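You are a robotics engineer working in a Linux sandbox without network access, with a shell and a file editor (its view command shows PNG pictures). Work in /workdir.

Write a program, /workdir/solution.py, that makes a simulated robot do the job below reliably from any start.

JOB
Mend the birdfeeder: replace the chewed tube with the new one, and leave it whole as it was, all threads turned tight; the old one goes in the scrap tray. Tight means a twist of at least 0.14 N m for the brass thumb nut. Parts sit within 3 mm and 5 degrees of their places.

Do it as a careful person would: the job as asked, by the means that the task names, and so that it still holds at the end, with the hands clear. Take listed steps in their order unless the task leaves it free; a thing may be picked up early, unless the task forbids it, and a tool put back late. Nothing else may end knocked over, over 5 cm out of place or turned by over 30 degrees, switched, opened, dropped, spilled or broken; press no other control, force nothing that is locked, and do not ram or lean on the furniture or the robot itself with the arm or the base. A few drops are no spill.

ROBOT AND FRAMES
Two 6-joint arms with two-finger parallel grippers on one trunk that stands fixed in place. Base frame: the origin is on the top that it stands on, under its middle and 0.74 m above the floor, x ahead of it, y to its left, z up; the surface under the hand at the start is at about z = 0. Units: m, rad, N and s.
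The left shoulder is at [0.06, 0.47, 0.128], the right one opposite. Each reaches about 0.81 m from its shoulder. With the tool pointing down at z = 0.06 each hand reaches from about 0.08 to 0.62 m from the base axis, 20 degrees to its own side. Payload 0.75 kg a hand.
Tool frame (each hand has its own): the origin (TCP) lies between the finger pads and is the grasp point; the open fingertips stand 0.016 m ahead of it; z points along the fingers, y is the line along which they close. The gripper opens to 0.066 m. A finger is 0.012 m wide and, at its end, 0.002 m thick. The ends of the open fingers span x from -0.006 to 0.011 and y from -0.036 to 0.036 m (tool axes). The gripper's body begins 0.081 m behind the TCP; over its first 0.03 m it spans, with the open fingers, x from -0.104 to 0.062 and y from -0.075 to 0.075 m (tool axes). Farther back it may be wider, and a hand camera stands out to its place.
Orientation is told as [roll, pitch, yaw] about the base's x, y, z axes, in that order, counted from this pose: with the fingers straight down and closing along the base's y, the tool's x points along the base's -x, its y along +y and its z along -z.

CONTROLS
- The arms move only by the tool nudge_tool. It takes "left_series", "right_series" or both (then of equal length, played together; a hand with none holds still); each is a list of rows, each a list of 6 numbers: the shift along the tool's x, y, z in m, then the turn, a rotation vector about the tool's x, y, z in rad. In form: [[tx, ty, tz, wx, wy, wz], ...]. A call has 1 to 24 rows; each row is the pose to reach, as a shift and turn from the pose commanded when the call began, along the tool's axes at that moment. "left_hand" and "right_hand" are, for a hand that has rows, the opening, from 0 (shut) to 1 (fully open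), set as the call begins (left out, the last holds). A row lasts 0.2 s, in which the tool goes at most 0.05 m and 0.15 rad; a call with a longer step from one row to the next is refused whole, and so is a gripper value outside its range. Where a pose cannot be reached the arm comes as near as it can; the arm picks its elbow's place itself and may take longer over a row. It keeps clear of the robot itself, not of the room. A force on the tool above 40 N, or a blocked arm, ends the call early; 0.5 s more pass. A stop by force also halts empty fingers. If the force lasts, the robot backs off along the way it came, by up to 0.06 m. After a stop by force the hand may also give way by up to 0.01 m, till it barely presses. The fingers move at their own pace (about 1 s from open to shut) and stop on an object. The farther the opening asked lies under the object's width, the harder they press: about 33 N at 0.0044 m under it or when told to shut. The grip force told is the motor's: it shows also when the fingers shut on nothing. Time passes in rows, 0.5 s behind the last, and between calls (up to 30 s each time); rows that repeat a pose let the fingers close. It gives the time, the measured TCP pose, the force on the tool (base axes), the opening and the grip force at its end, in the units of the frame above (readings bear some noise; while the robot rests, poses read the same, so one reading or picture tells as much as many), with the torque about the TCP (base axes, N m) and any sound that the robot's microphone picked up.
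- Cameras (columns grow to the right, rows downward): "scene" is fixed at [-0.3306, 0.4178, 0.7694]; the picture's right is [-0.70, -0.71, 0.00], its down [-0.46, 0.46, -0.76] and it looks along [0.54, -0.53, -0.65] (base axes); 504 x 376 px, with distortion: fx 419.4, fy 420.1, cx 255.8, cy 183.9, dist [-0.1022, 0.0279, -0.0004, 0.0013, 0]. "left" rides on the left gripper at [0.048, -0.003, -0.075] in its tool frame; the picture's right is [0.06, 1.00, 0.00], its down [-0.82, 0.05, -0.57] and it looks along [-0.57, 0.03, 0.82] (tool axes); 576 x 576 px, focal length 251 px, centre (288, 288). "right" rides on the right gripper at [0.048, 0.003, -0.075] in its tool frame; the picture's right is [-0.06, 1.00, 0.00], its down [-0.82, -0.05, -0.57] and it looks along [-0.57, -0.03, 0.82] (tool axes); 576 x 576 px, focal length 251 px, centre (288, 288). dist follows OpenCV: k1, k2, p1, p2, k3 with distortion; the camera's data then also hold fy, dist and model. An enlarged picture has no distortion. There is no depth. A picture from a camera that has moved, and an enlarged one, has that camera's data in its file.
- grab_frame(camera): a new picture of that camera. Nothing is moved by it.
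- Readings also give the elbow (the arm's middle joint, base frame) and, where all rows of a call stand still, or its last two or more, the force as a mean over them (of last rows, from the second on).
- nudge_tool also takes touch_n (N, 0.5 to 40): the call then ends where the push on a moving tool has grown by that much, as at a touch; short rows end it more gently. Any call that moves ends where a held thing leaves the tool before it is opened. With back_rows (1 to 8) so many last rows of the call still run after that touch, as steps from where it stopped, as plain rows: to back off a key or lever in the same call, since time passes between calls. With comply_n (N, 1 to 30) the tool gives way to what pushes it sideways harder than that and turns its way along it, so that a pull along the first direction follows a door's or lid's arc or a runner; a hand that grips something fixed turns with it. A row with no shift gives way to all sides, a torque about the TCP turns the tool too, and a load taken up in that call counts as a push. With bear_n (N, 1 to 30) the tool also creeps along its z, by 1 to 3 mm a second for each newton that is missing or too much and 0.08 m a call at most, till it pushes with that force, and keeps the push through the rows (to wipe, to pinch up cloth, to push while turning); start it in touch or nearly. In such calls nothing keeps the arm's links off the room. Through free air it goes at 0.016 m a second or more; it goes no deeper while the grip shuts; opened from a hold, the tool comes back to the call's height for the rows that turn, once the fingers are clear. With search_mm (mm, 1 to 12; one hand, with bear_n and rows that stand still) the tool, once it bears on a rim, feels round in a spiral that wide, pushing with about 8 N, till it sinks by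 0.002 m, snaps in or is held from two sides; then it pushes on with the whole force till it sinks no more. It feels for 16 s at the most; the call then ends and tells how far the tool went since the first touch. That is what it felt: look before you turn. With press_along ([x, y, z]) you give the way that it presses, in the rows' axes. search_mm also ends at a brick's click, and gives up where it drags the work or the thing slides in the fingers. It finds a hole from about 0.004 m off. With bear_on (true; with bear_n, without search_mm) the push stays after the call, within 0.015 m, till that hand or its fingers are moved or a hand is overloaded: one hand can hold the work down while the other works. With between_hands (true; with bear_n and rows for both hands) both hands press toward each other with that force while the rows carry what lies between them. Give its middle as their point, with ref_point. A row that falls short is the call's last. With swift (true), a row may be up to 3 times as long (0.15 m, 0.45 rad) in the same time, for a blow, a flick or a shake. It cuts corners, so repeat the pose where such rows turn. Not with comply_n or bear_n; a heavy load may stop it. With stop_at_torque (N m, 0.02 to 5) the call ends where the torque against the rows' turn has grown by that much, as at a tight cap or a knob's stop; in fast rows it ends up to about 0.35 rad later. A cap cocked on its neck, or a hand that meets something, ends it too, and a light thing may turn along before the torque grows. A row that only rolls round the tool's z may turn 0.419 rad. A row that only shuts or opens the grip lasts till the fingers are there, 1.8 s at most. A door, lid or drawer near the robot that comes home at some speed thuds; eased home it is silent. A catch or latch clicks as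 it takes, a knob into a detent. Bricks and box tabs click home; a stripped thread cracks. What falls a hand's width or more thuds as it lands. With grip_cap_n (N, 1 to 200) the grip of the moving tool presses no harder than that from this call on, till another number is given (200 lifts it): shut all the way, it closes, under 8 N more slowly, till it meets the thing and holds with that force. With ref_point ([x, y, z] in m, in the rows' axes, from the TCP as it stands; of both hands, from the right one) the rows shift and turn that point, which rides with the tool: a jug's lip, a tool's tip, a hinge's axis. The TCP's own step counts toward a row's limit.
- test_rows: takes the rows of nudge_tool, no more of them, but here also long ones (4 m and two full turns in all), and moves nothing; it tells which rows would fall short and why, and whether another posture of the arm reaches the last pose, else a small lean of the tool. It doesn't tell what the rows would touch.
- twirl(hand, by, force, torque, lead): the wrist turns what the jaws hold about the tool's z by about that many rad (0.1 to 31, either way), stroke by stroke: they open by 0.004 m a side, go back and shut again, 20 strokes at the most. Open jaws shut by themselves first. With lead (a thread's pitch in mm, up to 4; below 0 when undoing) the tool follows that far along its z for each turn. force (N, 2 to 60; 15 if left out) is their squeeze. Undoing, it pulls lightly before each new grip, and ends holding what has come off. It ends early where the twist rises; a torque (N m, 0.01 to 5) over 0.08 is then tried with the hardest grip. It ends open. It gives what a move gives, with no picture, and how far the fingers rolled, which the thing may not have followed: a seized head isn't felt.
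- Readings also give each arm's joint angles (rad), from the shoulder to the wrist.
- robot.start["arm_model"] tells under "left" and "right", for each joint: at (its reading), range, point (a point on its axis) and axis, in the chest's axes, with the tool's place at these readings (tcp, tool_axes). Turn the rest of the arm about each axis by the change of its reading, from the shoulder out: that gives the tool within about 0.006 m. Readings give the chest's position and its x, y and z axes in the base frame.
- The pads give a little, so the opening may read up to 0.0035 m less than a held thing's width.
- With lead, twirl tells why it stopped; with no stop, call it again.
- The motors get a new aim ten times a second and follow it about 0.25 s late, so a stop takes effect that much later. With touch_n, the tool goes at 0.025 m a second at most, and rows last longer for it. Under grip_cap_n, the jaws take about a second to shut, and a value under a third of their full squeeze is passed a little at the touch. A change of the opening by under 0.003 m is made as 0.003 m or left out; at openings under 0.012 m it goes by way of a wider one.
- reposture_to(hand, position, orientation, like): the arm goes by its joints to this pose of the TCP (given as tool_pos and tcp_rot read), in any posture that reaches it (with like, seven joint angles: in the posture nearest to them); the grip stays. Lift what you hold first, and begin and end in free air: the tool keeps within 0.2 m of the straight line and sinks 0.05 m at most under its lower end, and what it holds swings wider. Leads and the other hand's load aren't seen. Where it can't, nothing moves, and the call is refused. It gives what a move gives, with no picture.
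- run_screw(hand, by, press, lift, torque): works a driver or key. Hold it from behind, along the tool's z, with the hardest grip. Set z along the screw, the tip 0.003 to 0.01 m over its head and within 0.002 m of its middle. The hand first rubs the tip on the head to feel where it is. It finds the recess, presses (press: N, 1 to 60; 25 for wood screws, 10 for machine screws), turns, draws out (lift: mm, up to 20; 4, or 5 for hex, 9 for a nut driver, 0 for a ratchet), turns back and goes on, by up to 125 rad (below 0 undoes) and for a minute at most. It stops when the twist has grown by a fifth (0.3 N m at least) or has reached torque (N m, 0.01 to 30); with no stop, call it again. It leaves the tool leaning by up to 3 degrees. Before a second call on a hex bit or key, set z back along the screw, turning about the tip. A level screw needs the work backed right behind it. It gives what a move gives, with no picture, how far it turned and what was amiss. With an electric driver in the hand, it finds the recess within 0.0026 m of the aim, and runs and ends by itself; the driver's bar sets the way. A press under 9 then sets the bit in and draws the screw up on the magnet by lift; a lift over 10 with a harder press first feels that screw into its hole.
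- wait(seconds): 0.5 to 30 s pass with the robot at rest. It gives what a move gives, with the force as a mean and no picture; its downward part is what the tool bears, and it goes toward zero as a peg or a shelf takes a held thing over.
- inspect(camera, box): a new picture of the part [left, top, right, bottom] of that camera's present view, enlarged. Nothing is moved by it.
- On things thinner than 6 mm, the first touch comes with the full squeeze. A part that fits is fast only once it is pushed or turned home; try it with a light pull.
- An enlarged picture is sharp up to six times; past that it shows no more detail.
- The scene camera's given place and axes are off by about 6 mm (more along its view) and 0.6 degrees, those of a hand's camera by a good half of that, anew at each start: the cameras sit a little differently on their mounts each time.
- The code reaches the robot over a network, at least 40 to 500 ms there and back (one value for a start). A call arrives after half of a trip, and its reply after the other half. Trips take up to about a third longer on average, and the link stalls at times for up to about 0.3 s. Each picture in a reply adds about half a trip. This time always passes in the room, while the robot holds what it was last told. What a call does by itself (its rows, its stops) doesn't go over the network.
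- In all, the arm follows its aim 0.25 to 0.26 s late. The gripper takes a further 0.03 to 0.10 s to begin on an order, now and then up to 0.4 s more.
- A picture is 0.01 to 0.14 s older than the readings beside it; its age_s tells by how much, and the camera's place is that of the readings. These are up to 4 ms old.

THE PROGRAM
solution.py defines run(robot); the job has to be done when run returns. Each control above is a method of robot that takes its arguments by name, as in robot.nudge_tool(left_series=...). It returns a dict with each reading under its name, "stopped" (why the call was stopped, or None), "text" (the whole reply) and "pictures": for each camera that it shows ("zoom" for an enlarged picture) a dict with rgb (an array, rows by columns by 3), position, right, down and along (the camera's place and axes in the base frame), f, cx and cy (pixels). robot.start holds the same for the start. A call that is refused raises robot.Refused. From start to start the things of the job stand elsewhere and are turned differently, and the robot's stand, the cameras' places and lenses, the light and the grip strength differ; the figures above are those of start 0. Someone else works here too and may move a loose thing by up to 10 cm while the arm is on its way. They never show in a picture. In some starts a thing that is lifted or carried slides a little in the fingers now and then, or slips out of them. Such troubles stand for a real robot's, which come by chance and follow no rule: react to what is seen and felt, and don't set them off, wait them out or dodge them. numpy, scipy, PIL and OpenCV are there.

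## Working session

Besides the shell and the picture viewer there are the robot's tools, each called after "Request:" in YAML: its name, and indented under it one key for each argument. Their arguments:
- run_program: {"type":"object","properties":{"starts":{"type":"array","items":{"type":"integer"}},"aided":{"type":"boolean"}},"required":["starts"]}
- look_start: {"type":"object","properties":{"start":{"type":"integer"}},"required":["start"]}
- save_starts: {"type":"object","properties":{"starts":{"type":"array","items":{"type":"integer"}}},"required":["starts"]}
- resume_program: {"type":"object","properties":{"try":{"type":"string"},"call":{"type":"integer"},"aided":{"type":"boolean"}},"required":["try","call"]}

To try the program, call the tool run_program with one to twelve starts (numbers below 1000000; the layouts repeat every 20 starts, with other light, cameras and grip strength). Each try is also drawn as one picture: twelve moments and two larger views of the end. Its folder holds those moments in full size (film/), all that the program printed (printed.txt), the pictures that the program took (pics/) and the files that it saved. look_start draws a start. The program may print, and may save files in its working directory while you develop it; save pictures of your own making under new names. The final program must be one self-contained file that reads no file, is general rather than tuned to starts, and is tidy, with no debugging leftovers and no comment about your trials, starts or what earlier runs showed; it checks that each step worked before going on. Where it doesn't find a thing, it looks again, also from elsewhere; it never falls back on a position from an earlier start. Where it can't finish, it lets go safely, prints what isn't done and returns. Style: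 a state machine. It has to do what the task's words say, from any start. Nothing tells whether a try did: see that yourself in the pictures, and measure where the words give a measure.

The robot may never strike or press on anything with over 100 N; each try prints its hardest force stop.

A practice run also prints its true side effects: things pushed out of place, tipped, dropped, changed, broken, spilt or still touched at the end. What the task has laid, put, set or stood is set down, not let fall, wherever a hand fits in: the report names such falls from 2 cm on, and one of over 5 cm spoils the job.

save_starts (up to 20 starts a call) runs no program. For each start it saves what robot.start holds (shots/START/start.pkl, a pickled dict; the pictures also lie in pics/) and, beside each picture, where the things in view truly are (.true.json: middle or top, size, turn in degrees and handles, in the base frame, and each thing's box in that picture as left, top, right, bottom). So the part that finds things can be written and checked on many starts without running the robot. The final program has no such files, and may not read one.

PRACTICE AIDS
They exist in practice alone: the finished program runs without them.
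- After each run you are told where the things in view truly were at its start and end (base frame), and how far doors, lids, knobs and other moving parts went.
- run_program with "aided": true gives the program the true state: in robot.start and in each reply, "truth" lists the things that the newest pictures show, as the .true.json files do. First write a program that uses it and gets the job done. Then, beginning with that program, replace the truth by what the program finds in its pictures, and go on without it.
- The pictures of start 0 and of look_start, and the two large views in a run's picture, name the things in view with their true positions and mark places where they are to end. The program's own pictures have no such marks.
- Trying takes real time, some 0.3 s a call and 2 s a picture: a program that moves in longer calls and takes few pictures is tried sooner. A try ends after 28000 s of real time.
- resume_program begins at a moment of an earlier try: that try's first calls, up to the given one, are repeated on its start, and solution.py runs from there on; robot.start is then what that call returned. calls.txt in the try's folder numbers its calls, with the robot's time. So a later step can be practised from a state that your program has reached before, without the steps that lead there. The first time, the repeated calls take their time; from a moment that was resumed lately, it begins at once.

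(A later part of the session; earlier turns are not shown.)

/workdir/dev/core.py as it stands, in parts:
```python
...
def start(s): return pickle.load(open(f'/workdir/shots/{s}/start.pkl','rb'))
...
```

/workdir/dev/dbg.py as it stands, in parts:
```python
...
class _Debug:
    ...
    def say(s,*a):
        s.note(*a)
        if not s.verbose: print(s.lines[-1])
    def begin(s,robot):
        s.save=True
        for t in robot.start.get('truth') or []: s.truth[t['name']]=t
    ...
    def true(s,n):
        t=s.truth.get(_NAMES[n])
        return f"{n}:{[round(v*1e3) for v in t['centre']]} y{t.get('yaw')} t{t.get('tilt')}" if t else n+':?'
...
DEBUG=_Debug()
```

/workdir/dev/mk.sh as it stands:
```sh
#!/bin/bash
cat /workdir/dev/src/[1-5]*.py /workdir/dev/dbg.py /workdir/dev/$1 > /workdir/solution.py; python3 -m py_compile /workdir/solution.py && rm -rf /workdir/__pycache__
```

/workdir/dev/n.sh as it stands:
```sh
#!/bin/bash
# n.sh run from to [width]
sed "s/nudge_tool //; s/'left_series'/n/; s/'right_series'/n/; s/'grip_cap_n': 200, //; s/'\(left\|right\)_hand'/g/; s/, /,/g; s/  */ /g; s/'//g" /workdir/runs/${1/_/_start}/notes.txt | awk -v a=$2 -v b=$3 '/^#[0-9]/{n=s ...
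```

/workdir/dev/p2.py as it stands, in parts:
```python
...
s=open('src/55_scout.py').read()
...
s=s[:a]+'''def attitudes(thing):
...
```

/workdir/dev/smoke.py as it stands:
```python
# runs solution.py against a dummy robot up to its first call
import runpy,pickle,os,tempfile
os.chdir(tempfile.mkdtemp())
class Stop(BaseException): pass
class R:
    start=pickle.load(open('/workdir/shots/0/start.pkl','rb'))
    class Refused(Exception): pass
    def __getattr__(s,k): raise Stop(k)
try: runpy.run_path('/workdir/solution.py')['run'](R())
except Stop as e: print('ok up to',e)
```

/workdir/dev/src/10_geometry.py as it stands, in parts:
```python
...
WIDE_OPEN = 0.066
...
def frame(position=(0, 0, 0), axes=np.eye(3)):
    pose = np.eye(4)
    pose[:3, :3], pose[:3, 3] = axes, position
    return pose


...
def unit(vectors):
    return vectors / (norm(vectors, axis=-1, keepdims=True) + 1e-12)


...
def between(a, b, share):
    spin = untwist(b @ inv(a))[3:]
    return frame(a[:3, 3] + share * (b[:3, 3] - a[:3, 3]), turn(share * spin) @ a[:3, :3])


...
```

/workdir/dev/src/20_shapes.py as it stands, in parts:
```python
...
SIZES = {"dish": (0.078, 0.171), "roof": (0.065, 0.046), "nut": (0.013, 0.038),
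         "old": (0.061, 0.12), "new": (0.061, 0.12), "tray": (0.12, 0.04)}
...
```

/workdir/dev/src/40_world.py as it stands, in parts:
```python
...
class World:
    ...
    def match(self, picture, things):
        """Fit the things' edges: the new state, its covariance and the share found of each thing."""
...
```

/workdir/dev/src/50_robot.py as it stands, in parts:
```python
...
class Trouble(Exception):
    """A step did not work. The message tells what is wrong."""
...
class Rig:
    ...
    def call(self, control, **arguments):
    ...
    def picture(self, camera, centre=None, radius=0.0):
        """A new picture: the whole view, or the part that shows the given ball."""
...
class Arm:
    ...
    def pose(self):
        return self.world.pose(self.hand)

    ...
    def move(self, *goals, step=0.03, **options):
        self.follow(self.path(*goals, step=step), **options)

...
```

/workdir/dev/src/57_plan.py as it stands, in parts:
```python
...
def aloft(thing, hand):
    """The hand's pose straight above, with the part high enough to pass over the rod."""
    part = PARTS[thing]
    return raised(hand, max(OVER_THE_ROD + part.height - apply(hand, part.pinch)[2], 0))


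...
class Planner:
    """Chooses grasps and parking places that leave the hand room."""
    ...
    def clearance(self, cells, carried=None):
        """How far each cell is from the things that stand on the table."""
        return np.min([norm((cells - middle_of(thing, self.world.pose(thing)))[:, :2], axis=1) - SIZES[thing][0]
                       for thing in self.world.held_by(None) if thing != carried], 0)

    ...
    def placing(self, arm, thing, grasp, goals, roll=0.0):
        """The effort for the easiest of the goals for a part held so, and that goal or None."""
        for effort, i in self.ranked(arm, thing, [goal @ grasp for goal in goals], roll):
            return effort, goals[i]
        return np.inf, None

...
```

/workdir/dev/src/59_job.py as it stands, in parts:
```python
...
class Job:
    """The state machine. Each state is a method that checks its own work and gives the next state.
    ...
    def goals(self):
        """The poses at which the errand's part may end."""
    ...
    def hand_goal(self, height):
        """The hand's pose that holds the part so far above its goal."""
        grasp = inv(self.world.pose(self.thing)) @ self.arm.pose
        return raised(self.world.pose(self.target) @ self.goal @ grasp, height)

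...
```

```bash
cd /workdir/dev; cat > e11.py <<'EOF'

def run(robot):
    DEBUG.begin(robot); job=Job(robot); w=job.world; rig=job.rig
    rnd=np.random.default_rng(int(robot.start['pictures']['scene']['rgb'].sum())%100000)
    todo=[k for k,p in ((('nut',None),.35),(('roof',None),.3),(('old','tray'),.5),(('new','dish'),.45),(('roof','dish'),.3),(('nut','dish'),.35)) if rnd.random()<p][:2] or [('nut','dish')]
    moved=[('nut','roof')[int(rnd.random()<.4)]]*(rnd.random()<.6)
    carry0,release0,parking0=Job.carry,Job.release,Planner.parking; shift={}
    def parking(s,arm,t):
        p=parking0(s,arm,t)
        if t in moved:
            if t not in shift:
                c=s.table.cells; d=norm(c-p,axis=1); ok=(d>.06)&(d<.1)&(s.table.room>SIZES[t][0]+.005)&(s.clearance(c,t)>SIZES[t][0]+.01)&(norm(c[:,:2]-arm.chain.shoulder[:2],axis=1)>.165)
                shift[t]=c[ok][rnd.integers(ok.sum())]-p if ok.any() else np.zeros(3)
            p=p+shift[t]
        return p
    def release(s):
        r=release0(s); t=s.thing
        if t in moved and s.target is None:
            moved.remove(t); w.base[t]=frame(-shift[t])@w.base[t]; DEBUG.say('MOVED',DEBUG.true(t))
        return r
    def carry(s):
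        a,t=job.arm,job.thing
        if (t,job.target) not in todo: return carry0(s)
        todo.remove((t,job.target))
        _,goal=job.planner.placing(a,t,inv(w.pose(t))@a.pose,job.goals()); job.goal=inv(w.pose(job.target))@goal
        over=aloft(t,job.hand_goal(0)); sh=rnd.uniform(0,.8); p0=a.pose
        a.move(between(p0,over,sh))
        try: a.move(frame(unit(over[:3,3]-p0[:3,3])*.04)@a.pose,gap=WIDE_OPEN,step=.015)
        except Trouble: pass
        rig.call('wait',seconds=4); rig.picture('scene'); rig.picture(a.hand)
        DEBUG.say(f'DROP {job.target} {sh:.2f}',DEBUG.true(t))
        raise Trouble('left the tool')
    Job.carry,Job.release,Planner.parking=carry,release,parking
    job.run()
EOF
sed -i 's/DEBUG.say("   twists", twists\[1:\], .*/DEBUG.say("   twists", twists[1:])/' src/59_job.py; ./mk.sh e11.py; python3 smoke.py; df -h /workdir | tail -1; du -sh /workdir/runs
```

```text
ok up to nudge_tool
/dev/vda        252G  6.0G   76G   8% /
4.5G	/workdir/runs
```

Request:
run_program:
  starts: [100,101,102,103,104,106,108,110,114,119]
  aided: true

```text
start 100: the program ran to its end; ended at 800 s after 388 calls; force stops 12, the hardest at 62 N; side effects: none; picture: runs/022_start100/film.png
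truly, at the start (base frame, m): new tube middle [0.173, 0.26, 0.06], turned -116.0 degrees; feeder roof middle [0.15, 0.03, 0.142], turned -90.0 degrees; brass thumb nut middle [0.15, 0.03, 0.184], turned -90.0 degrees; chewed tube middle [0.15, 0.03, 0.066], turned -90.0 degrees; scrap top [0.15, -0.24, 0.004], turned -90.0 degrees; feeder leaflet middle [0.462, -0.042, 0.133], turned -73.0 degrees; feeder dish middle [0.15, 0.03, 0.086], turned -90.0 degrees; scrap tray middle [0.15, -0.24, 0.02], turned -90.0 degrees; bird seed carton middle [0.53, 0.4, 0.095], turned -78.0 degrees
truly, at the end (base frame, m): new tube middle [0.149, 0.026, 0.066], turned -87.0 degrees; feeder roof middle [0.149, 0.026, 0.142], turned -98.0 degrees; brass thumb nut middle [0.252, 0.607, 0.013], turned -30.0 degrees; chewed tube middle [0.151, -0.235, 0.064], turned -135.0 degrees; scrap top [0.15, -0.24, 0.004], turned -90.0 degrees; scrap tray middle [0.15, -0.24, 0.02], turned -90.0 degrees; bird seed carton middle [0.53, 0.4, 0.095], turned -78.0 degrees; feeder dish middle [0.149, 0.026, 0.086], turned -88.0 degrees
 the tool; the commanded pose is now the measured one
REACH: the left hand was stopped: stopped in row 4 (left hand): the force on the tool passed its limit at 45 N (the readings are from after the stop); the commanded pose is now the measured one
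REACH: the left hand was stopped: stopped in row 9 (left hand): the force on the tool passed its limit at 51 N (the readings are from after the stop); the commanded pose is now the measured one
REACH: the left hand was stopped: stopped in row 9 (left hand): the force on the tool passed its limit at 51 N (the readings are from after the stop); the commanded pose is now the measured one
REACH: the left hand was stopped: stopped in row 9 (left hand): the force on the tool passed its limit at 45 N (the readings are from after the stop); the commanded pose is now the measured one
REACH: the left hand was stopped: stopped in row 9 (left hand): the force on the tool passed its limit at 49 N (the readings are from after the stop); the commanded pose is now the measured one
REACH: the left hand was stopped: stopped in row 9 (left hand): the force on the tool passed its limit at 44 N (the readings are from after the stop); the commanded pose is now the measured one
REACH: the left hand was stopped: stopped in row 9 (left hand): the force on the tool passed its limit at 43 N (the readings are from after the stop); the commanded pose is now the measured one
REACH: the left hand was stopped: stopped in row 9 (left hand): the force on the tool passed its limit at 42 N (the readings are from after the stop); the commanded pose is now the measured one
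REACH: the left hand was stopped: stopped in row 9 (left hand): the force on the tool passed its limit at 58 N (the readings are from after the stop); the commanded pose is now the measured one
REACH: the left hand was stopped: stopped in row 9 (left hand): the force on the tool passed its limit at 48 N (the readings are from after the stop); the commanded pose is now the measured one
REACH: the left hand was stopped: stopped in row 9 (left hand): the force on the tool passed its limit at 62 N (the readings are from after the stop); the commanded pose is now the measured one
REACH: the left hand was stopped: stopped in row 9 (left hand): the force on the tool passed its limit at 45 N (the readings are from after the stop); the commanded pose is now the measured one
WITHDRAW: the left hand cannot reach its goal
Not done: the thumb nut is not in its place; the thumb nut is not tight

start 101: the program ran to its end; ended at 485 s after 279 calls; force stops 0; side effects: none; picture: runs/022_start101/film.png
truly, at the start (base frame, m): new tube middle [0.239, 0.269, 0.06], turned 43.0 degrees; feeder roof middle [0.15, 0.08, 0.142], turned -90.0 degrees; brass thumb nut middle [0.15, 0.08, 0.184], turned -90.0 degrees; chewed tube middle [0.15, 0.08, 0.066], turned -90.0 degrees; scrap top [0.15, -0.19, 0.004], turned -90.0 degrees; feeder leaflet middle [0.441, 0.068, 0.133], turned -94.0 degrees; bird seed carton middle [0.53, 0.45, 0.095], turned -78.0 degrees; feeder dish middle [0.15, 0.08, 0.086], turned -90.0 degrees; scrap tray middle [0.15, -0.19, 0.02], turned -90.0 degrees
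truly, at the end (base frame, m): new tube middle [0.15, 0.08, 0.066], turned 91.0 degrees; feeder roof middle [0.23, 0.322, 0.027], turned 100.0 degrees; brass thumb nut middle [0.284, 0.562, 0.019], turned 33.0 degrees; chewed tube middle [0.151, -0.186, 0.064], turned -134.0 degrees; scrap top [0.15, -0.19, 0.004], turned -90.0 degrees; bird seed carton middle [0.53, 0.45, 0.095], turned -78.0 degrees; scrap tray middle [0.15, -0.19, 0.02], turned -90.0 degrees
DROP dish 0.25 roof:[230, 322, 27] y100.0 t144
CARRY: left the tool
SEARCH: the roof cannot be found
Not done: the roof is not in its place; the thumb nut is not in its place; the thumb nut is not tight

start 102: the program ran to its end; ended at 790 s after 444 calls; force stops 0; side effects: none; picture: runs/022_start102/film.png
truly, at the start (base frame, m): new tube middle [0.132, 0.183, 0.06], turned -172.0 degrees; feeder roof middle [0.15, 0.03, 0.142], turned -90.0 degrees; brass thumb nut middle [0.15, 0.03, 0.184], turned -90.0 degrees; chewed tube middle [0.15, 0.03, 0.066], turned -90.0 degrees; scrap top [0.15, -0.24, 0.004], turned -90.0 degrees; feeder leaflet middle [0.469, 0.068, 0.133], turned -81.0 degrees; feeder dish middle [0.15, 0.03, 0.086], turned -90.0 degrees; scrap tray middle [0.15, -0.24, 0.02], turned -90.0 degrees
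truly, at the end (base frame, m): new tube middle [0.157, 0.02, 0.066], turned -97.0 degrees; feeder roof middle [0.157, 0.02, 0.142], turned -106.0 degrees; brass thumb nut middle [0.157, 0.019, 0.184], turned 130.0 degrees; chewed tube middle [0.152, -0.237, 0.064], turned -135.0 degrees; scrap top [0.15, -0.24, 0.004], turned -90.0 degrees; bird seed carton middle [0.53, 0.4, 0.095], turned -78.0 degrees; scrap tray middle [0.15, -0.24, 0.02], turned -90.0 degrees
DROP dish 0.28 nut:[241, 287, 19] y163.0 t0
CARRY: left the tool
   twists [0.24, 0.26, 0.24, 0.24, 0.2, 0.31]
   twists [0.2, 0.23, 0.23, 0.19, 0.1, 0.29]
   twists [0.22, 0.24, 0.26]
The feeder is mended.

start 103: the program ran to its end; ended at 1140 s after 512 calls; force stops 0; side effects: none; picture: runs/022_start103/film.png
truly, at the start (base frame, m): new tube middle [0.252, 0.225, 0.06], turned 147.0 degrees; feeder roof middle [0.15, 0.03, 0.142], turned -90.0 degrees; brass thumb nut middle [0.15, 0.03, 0.184], turned -90.0 degrees; chewed tube middle [0.15, 0.03, 0.066], turned -90.0 degrees; scrap top [0.15, -0.24, 0.004], turned -90.0 degrees; feeder leaflet middle [0.454, -0.069, 0.133], turned -87.0 degrees; feeder dish middle [0.15, 0.03, 0.086], turned -90.0 degrees; scrap tray middle [0.15, -0.24, 0.02], turned -90.0 degrees; bird seed carton middle [0.53, 0.4, 0.095], turned -78.0 degrees
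truly, at the end (base frame, m): new tube middle [0.15, 0.031, 0.066], turned 73.0 degrees; feeder roof middle [0.15, 0.03, 0.142], turned -98.0 degrees; brass thumb nut middle [0.15, 0.03, 0.184], turned -126.0 degrees; chewed tube middle [0.151, -0.239, 0.064], turned -122.0 degrees; scrap top [0.15, -0.24, 0.004], turned -90.0 degrees; bird seed carton middle [0.53, 0.4, 0.095], turned -78.0 degrees; scrap tray middle [0.15, -0.24, 0.02], turned -90.0 degrees
DROP None 0.17 nut:[212, 271, 19] y-124.0 t0
CARRY: left the tool
DROP tray 0.56 old:[150, -120, 60] y-116.0 t0
CARRY: left the tool
   twists [0.25, 0.3, 0.39]
The feeder is mended.

start 104: the program ran to its end; ended at 507 s after 250 calls; force stops 0; side effects: none; picture: runs/022_start104/film.png
truly, at the start (base frame, m): new tube middle [0.107, -0.271, 0.06], turned 69.0 degrees; feeder roof middle [0.15, -0.03, 0.142], turned 90.0 degrees; brass thumb nut middle [0.15, -0.03, 0.184], turned 90.0 degrees; chewed tube middle [0.15, -0.03, 0.066], turned 90.0 degrees; scrap top [0.15, 0.24, 0.004], turned 90.0 degrees; feeder dish middle [0.15, -0.03, 0.086], turned 90.0 degrees; scrap tray middle [0.15, 0.24, 0.02], turned 90.0 degrees
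truly, at the end (base frame, m): new tube middle [0.107, -0.271, 0.06], turned 69.0 degrees; feeder roof middle [0.253, -0.239, 0.027], turned -43.0 degrees; brass thumb nut middle [0.217, -0.301, 0.019], turned -124.0 degrees; chewed tube middle [0.153, -0.025, 0.066], turned 96.0 degrees; scrap top [0.15, 0.24, 0.004], turned 90.0 degrees; scrap tray middle [0.15, 0.24, 0.02], turned 90.0 degrees
MOVED nut:[217, -301, 19] y-124.0 t0
DROP None 0.15 roof:[253, -239, 27] y-43.0 t144
CARRY: left the tool
SEARCH: the roof cannot be found
Not done: the chewed tube is not in its place; the new tube is not in its place; the roof is not in its place; the thumb nut is not in its place; the thumb nut is not tight

start 106: the program ran to its end; ended at 566 s after 261 calls; force stops 0; side effects: none; picture: runs/022_start106/film.png
truly, at the start (base frame, m): new tube middle [0.209, 0.198, 0.06], turned -42.0 degrees; feeder roof middle [0.15, 0.03, 0.142], turned -90.0 degrees; brass thumb nut middle [0.15, 0.03, 0.184], turned -90.0 degrees; chewed tube middle [0.15, 0.03, 0.066], turned -90.0 degrees; scrap top [0.15, -0.24, 0.004], turned -90.0 degrees; feeder leaflet middle [0.45, -0.056, 0.133], turned -74.0 degrees; feeder dish middle [0.15, 0.03, 0.086], turned -90.0 degrees; scrap tray middle [0.15, -0.24, 0.02], turned -90.0 degrees; bird seed carton middle [0.53, 0.4, 0.095], turned -78.0 degrees
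truly, at the end (base frame, m): new tube middle [0.209, 0.198, 0.06], turned -42.0 degrees; feeder roof middle [0.209, 0.198, 0.136], turned -62.0 degrees; brass thumb nut middle [0.207, 0.129, 0.013], turned 145.0 degrees; chewed tube middle [0.15, 0.029, 0.066], turned -89.0 degrees; scrap top [0.15, -0.24, 0.004], turned -90.0 degrees; bird seed carton middle [0.53, 0.4, 0.095], turned -78.0 degrees; scrap tray middle [0.15, -0.24, 0.02], turned -90.0 degrees
DROP None 0.34 nut:[207, 129, 13] y145.0 t90
CARRY: left the tool
DROP None 0.47 roof:[209, 198, 136] y-62.0 t0
CARRY: left the tool
SEARCH: the roof cannot be found
Not done: the chewed tube is not in its place; the new tube is not in its place; the roof is not in its place; the thumb nut is not in its place; the thumb nut is not tight

start 108: the program ran to its end; ended at 1033 s after 483 calls; force stops 0; side effects: bf chewed was dropped, not set down; picture: runs/022_start108/film.png
truly, at the start (base frame, m): new tube middle [0.071, 0.273, 0.06], turned -56.0 degrees; feeder roof middle [0.15, 0.08, 0.142], turned -90.0 degrees; brass thumb nut middle [0.15, 0.08, 0.184], turned -90.0 degrees; chewed tube middle [0.15, 0.08, 0.066], turned -90.0 degrees; scrap top [0.15, -0.19, 0.004], turned -90.0 degrees; bird seed carton middle [0.53, 0.45, 0.095], turned -78.0 degrees; feeder leaflet middle [0.461, 0.1, 0.133], turned -104.0 degrees; scrap tray middle [0.15, -0.19, 0.02], turned -90.0 degrees
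truly, at the end (base frame, m): new tube middle [0.162, 0.08, 0.066], turned -82.0 degrees; feeder roof middle [0.162, 0.079, 0.142], turned -89.0 degrees; brass thumb nut middle [0.162, 0.08, 0.184], turned -7.0 degrees; chewed tube middle [0.132, -0.175, 0.064], turned 103.0 degrees; scrap top [0.15, -0.19, 0.004], turned -90.0 degrees; bird seed carton middle [0.53, 0.45, 0.095], turned -78.0 degrees; scrap tray middle [0.15, -0.19, 0.02], turned -90.0 degrees; feeder leaflet middle [0.468, 0.099, 0.133], turned -103.0 degrees
DROP None 0.56 nut:[235, 134, 13] y-113.0 t90
CARRY: left the tool
DROP tray 0.40 old:[132, -175, 64] y103.0 t180
CARRY: left the tool
   twists [-0.04, 0.11, 0.17, 0.21, 0.23, 0.3]
   twists [0.21, 0.13, 0.06, 0.07, 0.09, 0.1]
   twists [0.31, 0.27]
The feeder is mended.

start 110: the program ran to its end; ended at 994 s after 552 calls; force stops 0; side effects: none; picture: runs/022_start110/film.png
truly, at the start (base frame, m): new tube middle [0.109, 0.312, 0.06], turned 175.0 degrees; feeder roof middle [0.15, 0.03, 0.142], turned -90.0 degrees; brass thumb nut middle [0.15, 0.03, 0.184], turned -90.0 degrees; chewed tube middle [0.15, 0.03, 0.066], turned -90.0 degrees; scrap top [0.15, -0.24, 0.004], turned -90.0 degrees; feeder leaflet middle [0.429, 0.024, 0.133], turned -80.0 degrees; feeder dish middle [0.15, 0.03, 0.086], turned -90.0 degrees; bird seed carton middle [0.53, 0.4, 0.095], turned -78.0 degrees; scrap tray middle [0.15, -0.24, 0.02], turned -90.0 degrees
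truly, at the end (base frame, m): new tube middle [0.151, 0.033, 0.066], turned 89.0 degrees; feeder roof middle [0.152, 0.032, 0.142], turned -97.0 degrees; brass thumb nut middle [0.151, 0.031, 0.184], turned -180.0 degrees; chewed tube middle [0.151, -0.239, 0.064], turned -120.0 degrees; scrap top [0.15, -0.24, 0.004], turned -90.0 degrees; bird seed carton middle [0.53, 0.4, 0.095], turned -78.0 degrees; scrap tray middle [0.15, -0.24, 0.02], turned -90.0 degrees
DROP None 0.46 roof:[250, 278, 23] y-69.0 t0
CARRY: left the tool
DROP dish 0.64 new:[51, 115, 27] y160.0 t90
CARRY: left the tool
LOWER: the left hand was stopped: stopped in row 5 (left hand): the arm was blocked (hand on something outside); the commanded pose is now the measured one
LIFT: the left hand was stopped: stopped in row 8 (left hand): the held thing left the tool; the commanded pose is now the measured one
REACH: the roof is not where it was
CARRY: the left hand was stopped: stopped in row 4 (left hand): the held thing left the tool; the commanded pose is now the measured one
SEAT: the thumb nut did not go into its place
   twists [0.24, 0.3, 0.35]
The feeder is mended.

start 114: the program ran to its end; ended at 999 s after 479 calls; force stops 0; side effects: none; picture: runs/022_start114/film.png
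truly, at the start (base frame, m): new tube middle [0.11, 0.213, 0.06], turned 55.0 degrees; feeder roof middle [0.15, 0.03, 0.142], turned -90.0 degrees; brass thumb nut middle [0.15, 0.03, 0.184], turned -90.0 degrees; chewed tube middle [0.15, 0.03, 0.066], turned -90.0 degrees; scrap top [0.15, -0.24, 0.004], turned -90.0 degrees; feeder leaflet middle [0.385, -0.09, 0.133], turned -85.0 degrees; feeder dish middle [0.15, 0.03, 0.086], turned -90.0 degrees; scrap tray middle [0.15, -0.24, 0.02], turned -90.0 degrees; bird seed carton middle [0.53, 0.4, 0.095], turned -78.0 degrees
truly, at the end (base frame, m): new tube middle [0.153, 0.03, 0.066], turned 87.0 degrees; feeder roof middle [0.152, 0.029, 0.142], turned -102.0 degrees; brass thumb nut middle [0.152, 0.029, 0.184], turned 136.0 degrees; chewed tube middle [0.151, -0.236, 0.064], turned -120.0 degrees; scrap top [0.15, -0.24, 0.004], turned -90.0 degrees; bird seed carton middle [0.53, 0.4, 0.095], turned -78.0 degrees; scrap tray middle [0.15, -0.24, 0.02], turned -90.0 degrees; feeder leaflet middle [0.385, -0.09, 0.133], turned -85.0 degrees
MOVED nut:[275, 389, 19] y179.0 t0
DROP dish 0.25 new:[119, 168, 60] y65.0 t0
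CARRY: left the tool
DROP dish 0.07 roof:[288, 451, 26] y-26.0 t8
CARRY: left the tool
REACH: the thumb nut is not where it was
   twists [0.09, 0.14, 0.24, 0.26, 0.3]
The feeder is mended.

start 119: the program ran to its end; ended at 839 s after 439 calls; force stops 0; side effects: none; picture: runs/022_start119/film.png
truly, at the start (base frame, m): new tube middle [0.274, -0.235, 0.06], turned 134.0 degrees; feeder roof middle [0.15, -0.03, 0.142], turned 90.0 degrees; brass thumb nut middle [0.15, -0.03, 0.184], turned 90.0 degrees; chewed tube middle [0.15, -0.03, 0.066], turned 90.0 degrees; scrap top [0.15, 0.24, 0.004], turned 90.0 degrees; feeder dish middle [0.15, -0.03, 0.086], turned 90.0 degrees; scrap tray middle [0.15, 0.24, 0.02], turned 90.0 degrees
truly, at the end (base frame, m): new tube middle [0.152, -0.027, 0.066], turned 92.0 degrees; feeder roof middle [0.151, -0.028, 0.142], turned 121.0 degrees; brass thumb nut middle [0.152, -0.027, 0.184], turned 128.0 degrees; chewed tube middle [0.152, 0.238, 0.064], turned 120.0 degrees; scrap tray middle [0.15, 0.24, 0.02], turned 90.0 degrees
MOVED nut:[333, -414, 19] y-81.0 t0
DROP None 0.53 roof:[184, -277, 23] y104.0 t0
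CARRY: left the tool
DROP dish 0.23 roof:[196, -227, 23] y107.0 t0
CARRY: left the tool
REACH: the thumb nut is not where it was
   twists [0.2, 0.24, 0.23, 0.33, 0.33]
The feeder is mended.
```

```bash
cd /workdir/dev; cat > s.sh <<'EOF'
#!/bin/bash
# s.sh run from to : states and troubles only
./n.sh $1 $2 $3 400 | grep "^==\|TROUBLE\|short\|seat\|final\|grasp \|DROP\|MOVED$4" | sed 's/ dish \[[^]]*\]//; s/ dish:.*//; s/(the readings.*//; s/; the commanded.*//' | cut -c1-130
EOF
chmod +x s.sh; ./s.sh 022_100 255 322 | head -40; echo ....; ./s.sh 022_110 215 460
```

```text
== LOWER nut >None c257 t543 est [279.1 549.5 206.3] y-105 t0.6 nut:[280,548,205] y-121.0 t1
 short 1.553
== RELEASE nut >None c260 t549 est [280.2 549.7 20.5] y-105 t0.3 nut:[281,549,19] y-121.0 t0
== CHOOSE nut >None c264 t554 est [279.8 549.6 19.7] y-105 t0.0 nut:[281,549,19] y-121.0 t0
 grasp left 3.261 [ -0.2 1.1 -38.3]
== REACH new >dish c264 t554 est [169.2 260.5 60.3] y64 t1.1 new:[173,260,60] y-116.0 t0
== GRASP new >dish c269 t565 est [169.7 260.2 59.8] y63 t0.8 new:[173,260,60] y-116.0 t0
== LIFT new >dish c273 t574 est [170.1 260.4 60.1] y64 t0.7 new:[172,260,60] y-116.0 t1
== CARRY new >dish c275 t579 est [169.9 260.9 248.1] y64 t0.3 new:[173,260,248] y-116.0 t1
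== SEAT new >dish c279 t588 est [146.8 26.6 247.5] y92 t0.7 new:[150,25,248] y-88.0 t0
 seat 0.898 0.148 0.124 new:[150,26,66] y-88.0 t0
== RELEASE new >dish c292 t608 est [145.7 27. 66.1] y92 t0.1 new:[150,26,66] y-88.0 t0
== CHOOSE new >dish c297 t614 est [145.6 27.2 66. ] y92 t0.1 new:[150,26,66] y-88.0 t0
 grasp left 0.152 [0. 0. 4.6]
== REACH roof >dish c297 t614 est [291.9 389.5 23.1] y60 t0.0 roof:[294,389,23] y-30.0 t0
== GRASP roof >dish c302 t625 est [292. 389.6 23.1] y60 t0.0 roof:[294,389,23] y-30.0 t0
== LIFT roof >dish c306 t633 est [292.2 389.7 23.2] y60 t0.0 roof:[294,389,23] y-30.0 t0
== CARRY roof >dish c308 t638 est [292.2 389.8 208.7] y60 t0.2 roof:[294,389,208] y-30.0 t0
== SEAT roof >dish c311 t644 est [143.6 26.6 209.4] y-0 t0.1 roof:[148,26,210] y-90.0 t0
....
== GRASP new >dish c216 t382 est [109.6 315.8 60.3] y-5 t0.1 new:[106,313,60] y176.0 t0
== LIFT new >dish c219 t387 est [109.4 315.7 60.3] y-5 t0.1 new:[106,313,60] y176.0 t0
== CARRY new >dish c221 t392 est [109.3 314.5 245.2] y-5 t0.1 new:[105,311,245] y176.0 t0
DROP dish 0.64 new:[51,115,27] y160.0 t90
TROUBLE left the tool
== RECOVER new >dish c226 t401 est [139.7 94.1 247.1] y-59 t0.0 new:[51,115,27] y160.0 t90
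== SEARCH new >dish c229 t406 est [140.5 91.9 60. ] y0 t0.0 new:[51,115,27] y160.0 t90
== CHOOSE new >dish c243 t484 est [ 52. 118. 27.7] y-20 t89.8 new:[51,115,27] y160.0 t90
 grasp left inf False
 grasp left 12.090 [ 4.4 27.9 155. ]
== REACH new >None c243 t484 est [ 52. 118. 27.7] y-20 t89.8 new:[51,115,27] y160.0 t90
== GRASP new >None c248 t495 est [ 50.7 117.8 27.9] y-21 t89.3 new:[51,115,27] y160.0 t90
== LIFT new >None c253 t506 est [ 50.4 117.6 28.3] y-21 t89.3 new:[51,115,27] y160.0 t90
== CARRY new >None c256 t512 est [ 51.1 119.3 289.9] y-21 t89.4 new:[50,116,289] y160.0 t90
== LOWER new >None c258 t517 est [301.8 500.8 291.9] y-83 t90.3 new:[295,499,293] y98.0 t91
 short -1.924
== RELEASE new >None c261 t523 est [300.8 500.6 25.9] y-83 t89.8 new:[296,501,28] y98.0 t90
== CHOOSE new >None c265 t527 est [300.7 505.1 24.9] y-83 t90.2 new:[295,505,27] y98.0 t90
 grasp left 18.427 [ 1.4 -10.2 -0.9]
== REACH new >None c265 t527 est [300.7 505.1 24.9] y-83 t90.2 new:[295,505,27] y98.0 t90
== GRASP new >None c269 t534 est [300.7 505.4 25.5] y-83 t89.6 new:[295,505,27] y98.0 t90
== LIFT new >None c273 t541 est [300.7 505. 25.5] y-83 t89.5 new:[295,505,27] y99.0 t90
== CARRY new >None c276 t547 est [300.1 506.1 292.3] y-82 t89.5 new:[293,504,294] y99.0 t90
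== LOWER new >None c279 t554 est [299.6 500.2 245.1] y16 t0.5 new:[293,499,247] y-163.0 t1
TROUBLE the left hand was stopped: stopped in row 5 (left hand): the arm was blocked (hand on something outside)
== RECOVER new >None c280 t556 est [301. 503.1 173.3] y14 t5.2 new:[295,503,175] y-165.0 t6
== CARRY new >None c282 t559 est [300.1 504.7 247.6] y14 t4.3 new:[294,504,249] y-165.0 t5
== LOWER new >None c284 t562 est [370.7 451.6 248.3] y-15 t0.2 new:[365,452,250] y166.0 t0
 short -1.895
== RELEASE new >None c287 t568 est [371.9 447.6 58.1] y-15 t0.8 new:[368,449,60] y167.0 t0
== CHOOSE new >None c291 t572 est [373.2 448. 58.7] y-15 t0.0 new:[368,449,60] y167.0 t0
 grasp left 2.545 [0. 0. 4.5]
== REACH new >dish c291 t572 est [373.2 448. 58.7] y-15 t0.0 new:[368,449,60] y167.0 t0
== GRASP new >dish c296 t581 est [373.4 449. 58.5] y-14 t0.0 new:[368,449,60] y167.0 t0
== LIFT new >dish c300 t589 est [373.5 448.8 58.5] y-14 t0.0 new:[368,449,60] y167.0 t0
== CARRY new >dish c302 t593 est [372.3 449. 245.6] y-14 t0.5 new:[367,449,248] y167.0 t0
== SEAT new >dish c306 t601 est [148.9 30.6 241.1] y-90 t0.4 new:[150,28,241] y91.0 t0
 seat 1.397 0.130 0.031 new:[150,29,66] y91.0 t0
== RELEASE new >dish c320 t619 est [149.2 31.3 66.1] y-90 t0.0 new:[150,29,66] y91.0 t0
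== CHOOSE new >dish c325 t624 est [150. 31.4 66. ] y-90 t0.1 new:[150,29,66] y91.0 t0
 grasp left 1.235 [ 0. 0.1 -0.3]
== REACH roof >dish c325 t624 est [252.1 279.9 23. ] y0 t0.1 roof:[250,278,23] y-69.0 t0
== GRASP roof >dish c329 t632 est [252.2 279.3 22.8] y0 t0.1 roof:[250,278,23] y-69.0 t0
== LIFT roof >dish c333 t639 est [252.1 279. 22.7] y0 t0.2 roof:[249,278,23] y-66.0 t0
TROUBLE the left hand was stopped: stopped in row 8 (left hand): the held thing left the tool
== RECOVER roof >dish c334 t642 est [252.8 279. 104.1] y0 t0.3 roof:[261,276,23] y-66.0 t0
== SEARCH roof >dish c337 t647 est [254.8 276.2 23. ] y0 t0.0 roof:[261,276,23] y-66.0 t0
== CHOOSE roof >dish c346 t663 est [263.3 278.1 22.5] y-0 t0.1 roof:[261,276,23] y-66.0 t0
 grasp left 1.610 [-0. -0.1 73.3]
== REACH roof >dish c346 t663 est [263.3 278.1 22.5] y-0 t0.1 roof:[261,276,23] y-66.0 t0
TROUBLE the roof is not where it was
== RECOVER roof >dish c351 t670 est [263.7 278. 22.6] y0 t0.1 roof:[190,333,23] y-66.0 t0
== SEARCH roof >dish c353 t675 est [263.7 278. 22.6] y0 t0.1 roof:[190,333,23] y-66.0 t0
== CHOOSE roof >dish c361 t688 est [193.3 335.7 22.8] y-0 t0.1 roof:[190,333,23] y-66.0 t0
 grasp left 0.225 [-0. 0.1 0.2]
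== REACH roof >dish c361 t688 est [193.3 335.7 22.8] y-0 t0.1 roof:[190,333,23] y-66.0 t0
== GRASP roof >dish c365 t693 est [192.6 334.7 22.9] y-0 t0.2 roof:[190,333,23] y-66.0 t0
== LIFT roof >dish c370 t703 est [192.8 334.3 23. ] y-0 t0.2 roof:[190,333,23] y-66.0 t0
== CARRY roof >dish c372 t708 est [191.7 334.8 207.8] y0 t0.2 roof:[188,332,208] y-66.0 t0
== SEAT roof >dish c376 t715 est [149.6 32.6 210. ] y-30 t0.2 roof:[150,30,210] y-96.0 t0
 seat 1.548 0.378 0.290 roof:[149,29,142] y-96.0 t0
== RELEASE roof >dish c383 t727 est [148.5 31.4 142.3] y-30 t0.3 roof:[149,29,142] y-96.0 t0
== CHOOSE roof >dish c388 t732 est [148.2 31.5 142.4] y-30 t0.2 roof:[149,29,142] y-96.0 t0
 grasp left 0.194 [ 0. 0. -6.8]
== REACH nut >dish c388 t732 est [293.5 369.6 19.5] y-90 t0.0 nut:[291,369,19] y-179.0 t0
== GRASP nut >dish c393 t741 est [293.5 369.2 19.7] y-90 t0.0 nut:[291,369,19] y-179.0 t0
== LIFT nut >dish c397 t748 est [293.4 369.2 19.6] y-90 t0.0 nut:[291,369,19] y-179.0 t0
== CARRY nut >dish c399 t752 est [293.6 369.1 206.3] y-90 t2.0 nut:[290,367,206] y-179.0 t0
TROUBLE the left hand was stopped: stopped in row 4 (left hand): the held thing left the tool
== RECOVER nut >dish c400 t754 est [275.6 324.8 207.1] y-74 t1.9 nut:[286,360,19] y-165.0 t0
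== SEARCH nut >dish c403 t758 est [275.6 324.5 19. ] y0 t0.0 nut:[286,360,19] y-165.0 t0
== CHOOSE nut >dish c412 t775 est [288.3 362. 21.5] y0 t3.2 nut:[286,360,19] y-165.0 t0
 grasp left 0.405 [-2.4 -2.1 -4.6]
== REACH nut >dish c412 t775 est [288.3 362. 21.5] y0 t3.2 nut:[286,360,19] y-165.0 t0
== GRASP nut >dish c416 t781 est [289. 360.5 20.4] y0 t0.8 nut:[286,360,19] y-165.0 t0
== LIFT nut >dish c420 t788 est [288.7 360.7 19.9] y0 t0.8 nut:[286,360,19] y-165.0 t0
== CARRY nut >dish c422 t793 est [286.8 361.5 204. ] y0 t1.3 nut:[284,360,203] y-165.0 t0
== SEAT nut >dish c427 t802 est [147.4 31.7 204.5] y120 t0.1 nut:[148,29,204] y-45.0 t1
 seat 0.391 6.723 0.394 nut:[148,31,190] y-45.0 t1
TROUBLE the thumb nut did not go into its place
== RECOVER nut >dish c434 t813 est [147.2 34. 190.7] y120 t0.4 nut:[148,31,190] y-45.0 t1
== CARRY nut >dish c436 t817 est [148.1 35.1 203.3] y120 t0.3 nut:[148,31,203] y-42.0 t0
== SEAT nut >dish c439 t819 est [147.6 31.6 204.8] y120 t1.0 nut:[148,29,204] y-42.0 t0
 seat 2.190 4.787 0.893 nut:[147,34,188] y-41.0 t0
== RELEASE nut >dish c447 t835 est [146.6 36.4 187.9] y1 t0.8 nut:[147,34,188] y-160.0 t0
== CHOOSE nut >dish c452 t839 est [147.1 36.6 188.1] y1 t0.5 nut:[147,34,188] y-160.0 t0
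== REACH nut >dish c452 t839 est [147.1 36.6 188.1] y1 t0.5 nut:[147,34,188] y-160.0 t0
== SCREW_ON nut >dish c453 t845 est [147.1 36.6 188.1] y1 t0.5 nut:[147,34,188] y-160.0 t0
```

View /workdir/runs/022_start100/film.png

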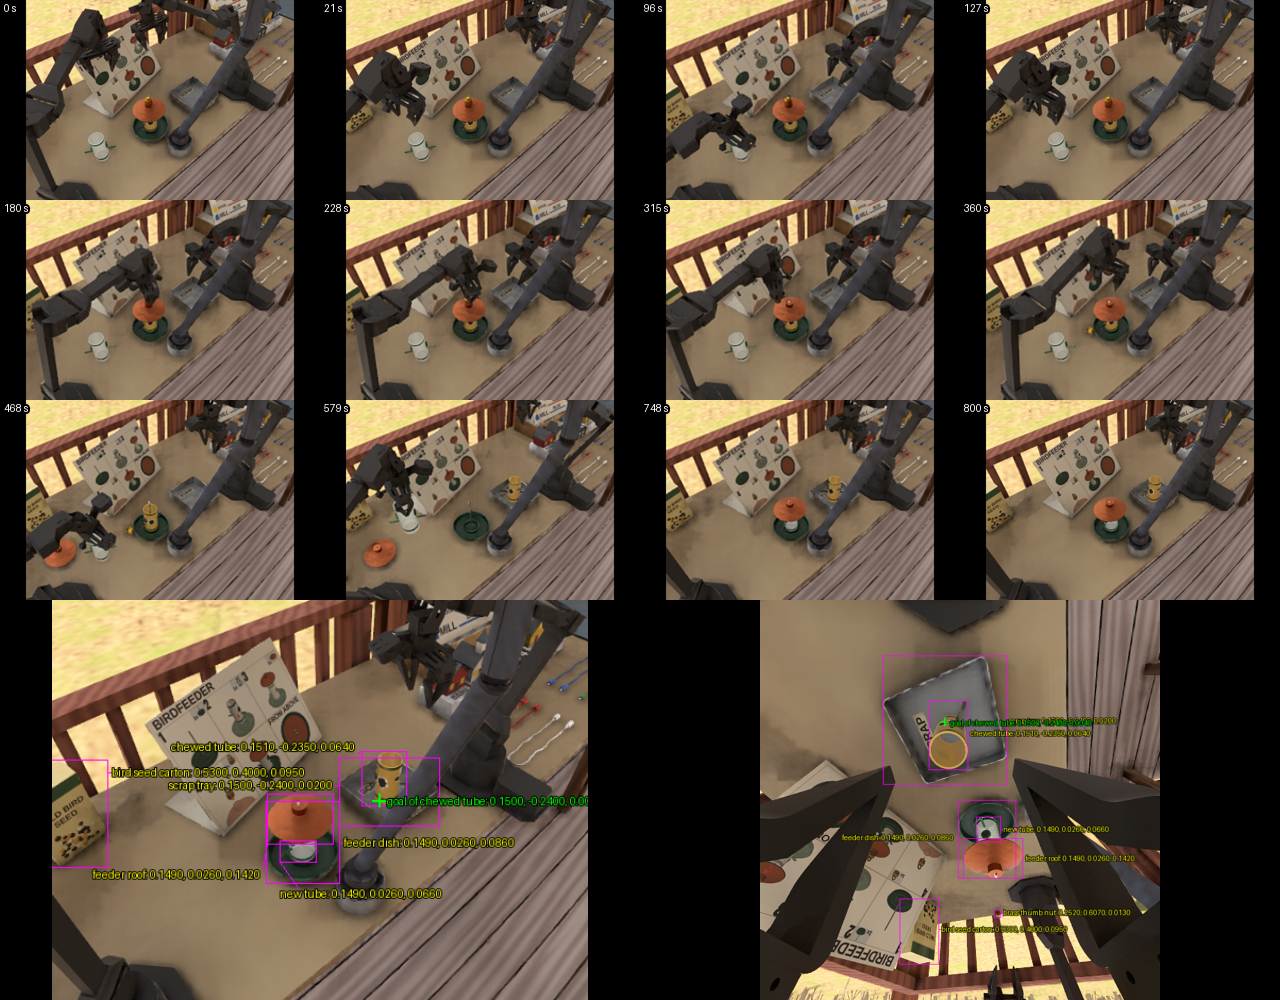

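```bash
cd /workdir/dev; cat > t1.py <<'EOF'
import sys,re,glob
for run in sys.argv[1:]:
  for d in sorted(glob.glob('/workdir/runs/'+run.replace('_','_start'))):
    on=False;o=''
    for l in open(d+'/notes.txt'):
        if l.startswith('== SCREW_ON'): on=True
        if l.startswith('== WITHDRAW'): break
        if not on: continue
        if l.startswith('== TIGHTEN') or l.startswith('== INSPECT'):
            y=re.findall(r'\] y(-?\d+)\.0',l); o+=f"\n  {l.split()[1][:3]} {'/'.join(y)}"
        m=re.match(r'\s+above (\S+)',l)
        if m:
            y=re.findall(r'\] y(-?\d+)\.0',l); o+=f" |{float(m[1]):.1f} {'/'.join(y)}"
        m=re.match(r'#\d+ .*series\': (\d+).* p \[.*\s(\S+)\s*\] roll (\S+) F \[.*, (\S+)\] T \[.*, (\S+)\] gap (\S+) (\S+)(.*)',l)
        if m and 'stop_at' in l: o+=f" F{float(m[4]):.0f}{'!' if 'STOP' in l else ''}"; g=m[7]
        elif m and 'TIG' in o and 'INS' not in o and 'grip_cap' not in l and m[1] in '12': o+=f"{' ;' if m[1]=='2' else ''} {float(m[2])%10:.1f}:{float(m[4]):.0f}:{float(m[5])*100:.0f}:{m[6][1:]}"
    if o: print(d.split('start')[1],g[:4],o)
EOF
python3 t1.py '022_*'; ./n.sh 022_110 427 447 150 | grep -v "text: stops\|inspect" | sed 's/ left / /; s/SEAT nut//'
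```

```text
102 33.6  |4.0 152/-89 F0 |3.5 -29/-89 F0 |3.1 152/-91 F1 |2.6 -28/-92 F3 |2.1 152/-93 F2 |1.6 -28/-95 F0 |1.1 151/-97 F4 |0.4 -29/-97 F7 |-0.1 151/-97 F0!
  TIG 137/-97 7.9:0:-4:0.5 ; 7.8:14:2:4.8 7.8:11:24:4.8 7.7:12:26:4.8 7.6:9:24:4.5 7.6:7:24:4.5 7.3:9:20:4.1 7.3:7:31:4.1 7.2:-0:-22:4.1 6.6:-1:-2:0.5 ; 6.5:15:-3:4.8 6.3:14:20:4.8 6.2:8:23:4.8 5.9:14:23:4.5 6.1:6:19:4.5 6.0:2:10:4.1 5.9:6:29:4.1 5.8:8:-19:4.1 5.6:2:0:0.5 ; 4.9:13:-4:4.8 4.9:8:22:4.8 4.8:6:24:4.5 4.8:2:26:4.5 4.7:0:-6:4.5 4.7:-1:-4:4.5
  INS 130/-98
103 32.7  |3.9 -109/-90 F6 |3.5 71/-90 F2 |3.0 -109/-90 F-0 |2.5 71/-89 F-0 |2.0 -110/-90 F-0 |1.5 71/-90 F-0 |1.0 -109/-90 F10 |0.4 71/-90 F13 |-0.1 -111/-90 F-1!
  TIG -120/-90 7.2:2:-2:0.3 ; 6.0:20:-6:4.1 5.7:16:25:4.1 5.4:17:30:4.5 5.3:10:39:4.5 5.4:-2:-9:4.5 5.4:-0:-6:4.5
  INS -126/-90
108 33.3  |3.9 0/-91 F15 |3.6 -179/-91 F12 |3.1 3/-91 F10 |2.6 -176/-91 F10 |2.0 4/-91 F5 |1.6 -176/-91 F7 |1.1 5/-92 F11 |0.5 -175/-92 F15 |-0.1 5/-92 F1!
  TIG -8/-92 8.1:2:0:0.4 ; 6.7:18:-4:4.9 6.0:17:-4:4.6 5.5:14:11:4.4 5.3:11:17:4.3 5.2:7:21:4.3 5.0:11:23:4.1 5.0:12:30:4.1 5.0:0:-10:4.1 4.6:3:2:0.2 ; 6.4:17:3:5.0 6.1:14:21:5.2 5.4:16:13:5.0 4.9:18:6:4.9 4.8:6:7:4.6 4.4:16:9:4.4 4.0:6:10:3.6 4.1:-1:3:3.6 3.8:-6:0:0.6 ; 6.8:18:10:2.9 6.8:16:31:2.9 7.1:15:27:2.6 7.2:3:2:2.6 7.2:2:-4:2.6
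  INS -7/-83
110 32.9  |4.3 -160/-89 F3 |3.9 20/-89 F-0 |3.4 -159/-89 F-0 |3.0 21/-89 F2 |2.4 -159/-90 F1 |2.0 21/-91 F10 |1.5 -159/-92 F3 |0.9 22/-91 F8 |0.3 -158/-91 F6!
  TIG -172/-91 6.1:-3:2:9.8 ; 6.2:20:-10:4.3 6.2:21:24:4.3 6.2:21:30:4.3 6.0:20:35:4.4 6.1:10:-17:4.4 6.1:2:-16:4.4
  INS -180/-91
114 32.8  |3.8 155/-91 F5 |3.5 -26/-91 F4 |3.0 153/-91 F2 |2.5 -28/-91 F2 |1.9 152/-93 F-1 |1.5 -28/-93 F5 |0.9 152/-93 F11 |0.4 -29/-93 F13 |-0.1 151/-93 F0!
  TIG 139/-93 8.3:1:3:0.3 ; 5.6:18:4:4.5 5.5:18:9:4.5 5.2:15:14:4.1 5.1:13:24:4.3 5.1:12:26:4.3 4.8:12:30:4.3 4.8:0:-8:4.3 4.8:-1:-9:4.3
  INS 136/-93
119 32.8  |3.9 146/92 F-0 |3.4 -33/92 F4 |2.9 147/91 F5 |2.4 -32/91 F2 |1.8 148/91 F1 |1.3 -31/91 F4 |0.8 150/91 F7 |0.2 -30/91 F11 |-0.3 150/91 F-0!
  TIG 140/91 8.1:0:-3:0.0 ; 7.0:11:-1:4.8 7.0:11:20:4.8 7.0:10:24:4.8 7.0:9:23:4.8 6.9:6:33:4.8 6.9:9:33:5.0 6.9:-1:3:5.0 6.9:1:3:5.0
  INS 128/91
 match right 189 #427 CARRY nut nut:0.72 dish:0.31 roof:0.97 new:0.00
 match right 190 #427 CARRY nut nut:0.72 dish:0.31 roof:0.97
 match right 191 #427 CARRY nut nut:0.72 roof:0.97
==  >dish c427 t802 est [147.4 31.7 204.5] y120 t0.1 dish [147.5 33.6] nut:[148,29,204] y-45.0 t1 dish:[149,29,86] y-89.0 t0
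 miss [-0.1 -1.9 10.5]
#428 t806.9 {n: 11} p [147.2 33.6 196.8] roll 2.947 F [0.6,-4.9,0.5] T [-0.14,-0.09,0.03] gap 25.0 33.400 
 text: hardest press of base,trunk or arm so far: 52 N | stops so far: 1
 miss [-0.4 -1.1 -2.9]
#429 t809.7 {n: 11} p [147.4 34.7 198.6] roll 2.950 F [0.1,-2.5,-1.5] T [-0.19,-0.1,0.04] gap 25.0 33.300 
 text: hardest press of base,trunk or arm so far: 52 N | stops so far: 1
 miss [-0.2 0. -1.1]
 match 192 #430  nut:0.72 dish:0.00 roof:1.00 new:0.00
 match 193 #430  nut:0.69 roof:1.00 new:0.00
 match 194 #430  nut:0.72 roof:1.00
 match right 195 #431  nut:0.69 dish:0.12 roof:0.90 new:0.00
 match right 196 #431  nut:0.69 dish:0.06 roof:0.90
 match right 197 #431  nut:0.69 roof:0.90
 miss [-0.2 0.1 -1.2]
#432 t812.7 {n: 4} p [147.2 35. 196.5] roll 2.950 F [0.7,-6.6,9.6] T [0.35,-0.02,0.01] gap 25.0 32.900 
 text: hardest press of base,trunk or arm so far: 52 N | stops so far: 1
 match 198 #433  nut:0.70 dish:0.00 roof:0.95 new:0.00
 match 199 #433  nut:0.70 roof:0.95 new:0.00
 match 200 #433  nut:0.78 roof:0.95
 match right 201 #434  nut:0.69 dish:0.19 roof:0.85 new:0.00
 match right 202 #434  nut:0.69 dish:0.12 roof:0.87
 match right 203 #434  nut:0.70 roof:0.87
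 seat 0.391 6.723 0.394 nut:[148,31,190] y-45.0 t1
TROUBLE the thumb nut did not go into its place
== RECOVER nut >dish c434 t813 est [147.2 34. 190.7] y120 t0.4 dish [147.4 33.5] nut:[148,31,190] y-45.0 t1 dish:[149,29,86] y-89.0 t0
#435 t815.3 {g: 0.0,n: 2} p [147.3 35.6 195.1] roll 2.951 F [-0.1,-0.5,2.5] T [0.0,-0.01,0.02] gap 25.0 32.700 
 text: hardest press of base,trunk or arm so far: 52 N | stops so far: 1
#436 t816.9 {n: 5} p [148.2 36.1 209.2] roll 2.949 F [1.7,-4.3,0.5] T [0.05,0.1,-0.03] gap 25.0 33.500 
 text: hardest press of base,trunk or arm so far: 52 N | stops so far: 1
== CARRY nut >dish c436 t817 est [148.1 35.1 203.3] y120 t0.3 dish [147.4 33.5] nut:[148,31,203] y-42.0 t0 dish:[147,33,86] y-89.0 t0
#437 t819.3 {n: 9} p [147.5 34.2 210.7] roll 2.950 F [-0.1,0.0,-2.6] T [-0.11,-0.08,0.0] gap 25.0 33.200 
 text: hardest press of base,trunk or arm so far: 52 N | stops so far: 1
 match 204 #438 CARRY nut nut:0.82 dish:0.00 roof:0.94 new:0.00
 match 205 #438 CARRY nut nut:0.82 roof:0.94 new:0.00
 match 206 #438 CARRY nut nut:0.82 roof:0.95
 match right 207 #439 CARRY nut nut:0.71 dish:0.19 roof:0.95 new:0.00
 match right 208 #439 CARRY nut nut:0.71 dish:0.19 roof:0.95
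 match right 209 #439 CARRY nut nut:0.71 roof:0.95
==  >dish c439 t819 est [147.6 31.6 204.8] y120 t1.0 dish [146. 38.1] nut:[148,29,204] y-42.0 t0 dish:[147,33,86] y-89.0 t0
 miss [ 1.5 -6.2 10.8]
#440 t823.6 {n: 11} p [146. 40.8 200.5] roll 2.946 F [-1.0,1.6,-3.0] T [-0.18,-0.06,0.01] gap 25.0 33.000 
 text: hardest press of base,trunk or arm so far: 52 N | stops so far: 1
 miss [ 0.1 -0.1 0.6]
 match 210 #441  nut:0.78 dish:0.00 roof:0.94 new:0.00
 match 211 #441  nut:0.78 roof:0.94 new:0.00
 match 212 #441  nut:0.78 roof:0.94
 match right 213 #442  nut:0.71 dish:0.25 roof:0.91 new:0.00
 match right 214 #442  nut:0.71 dish:0.25 roof:0.91
 match right 215 #442  nut:0.71 roof:0.89
 miss [-0. -0.2 0.7]
#443 t826.8 {n: 5} p [146.7 40. 194.7] roll 2.954 F [0.6,-4.8,15.4] T [0.28,0.1,0.04] gap 25.0 32.900 
 text: hardest press of base,trunk or arm so far: 52 N | stops so far: 1
 match 216 #444  nut:0.78 dish:0.00 roof:0.95 new:0.00
 match 217 #444  nut:0.78 roof:0.95 new:0.00
 match 218 #444  nut:0.76 roof:0.95
 match right 219 #445  nut:0.69 dish:0.00 roof:0.87 new:0.00
 match right 220 #445  nut:0.69 roof:0.89 new:0.00
 match right 221 #445  nut:0.69 roof:0.89
 seat 2.190 4.787 0.893 nut:[147,34,188] y-41.0 t0
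#446 t832.6 {n: 17} p [149.9 37. 194.5] roll 1.547 F [-2.7,10.5,-2.5] T [-0.45,-0.2,0.09] gap 25.0 33.200 
 text: hardest press of base,trunk or arm so far: 52 N | stops so far: 1
#447 t834.8 {n: 8} p [149.7 34.6 193.8] roll 0.855 F [-2.6,11.7,-2.9] T [-0.4,0.02,0.04] gap 25.0 32.900 
 text: hardest press of base,trunk or arm so far: 52 N | stops so far: 1
== RELEASE nut >dish c447 t835 est [146.6 36.4 187.9] y1 t0.8 dish [146.5 38.9] nut:[147,34,188] y-160.0 t0 dish:[147,34,86] y-89.0 t0
```

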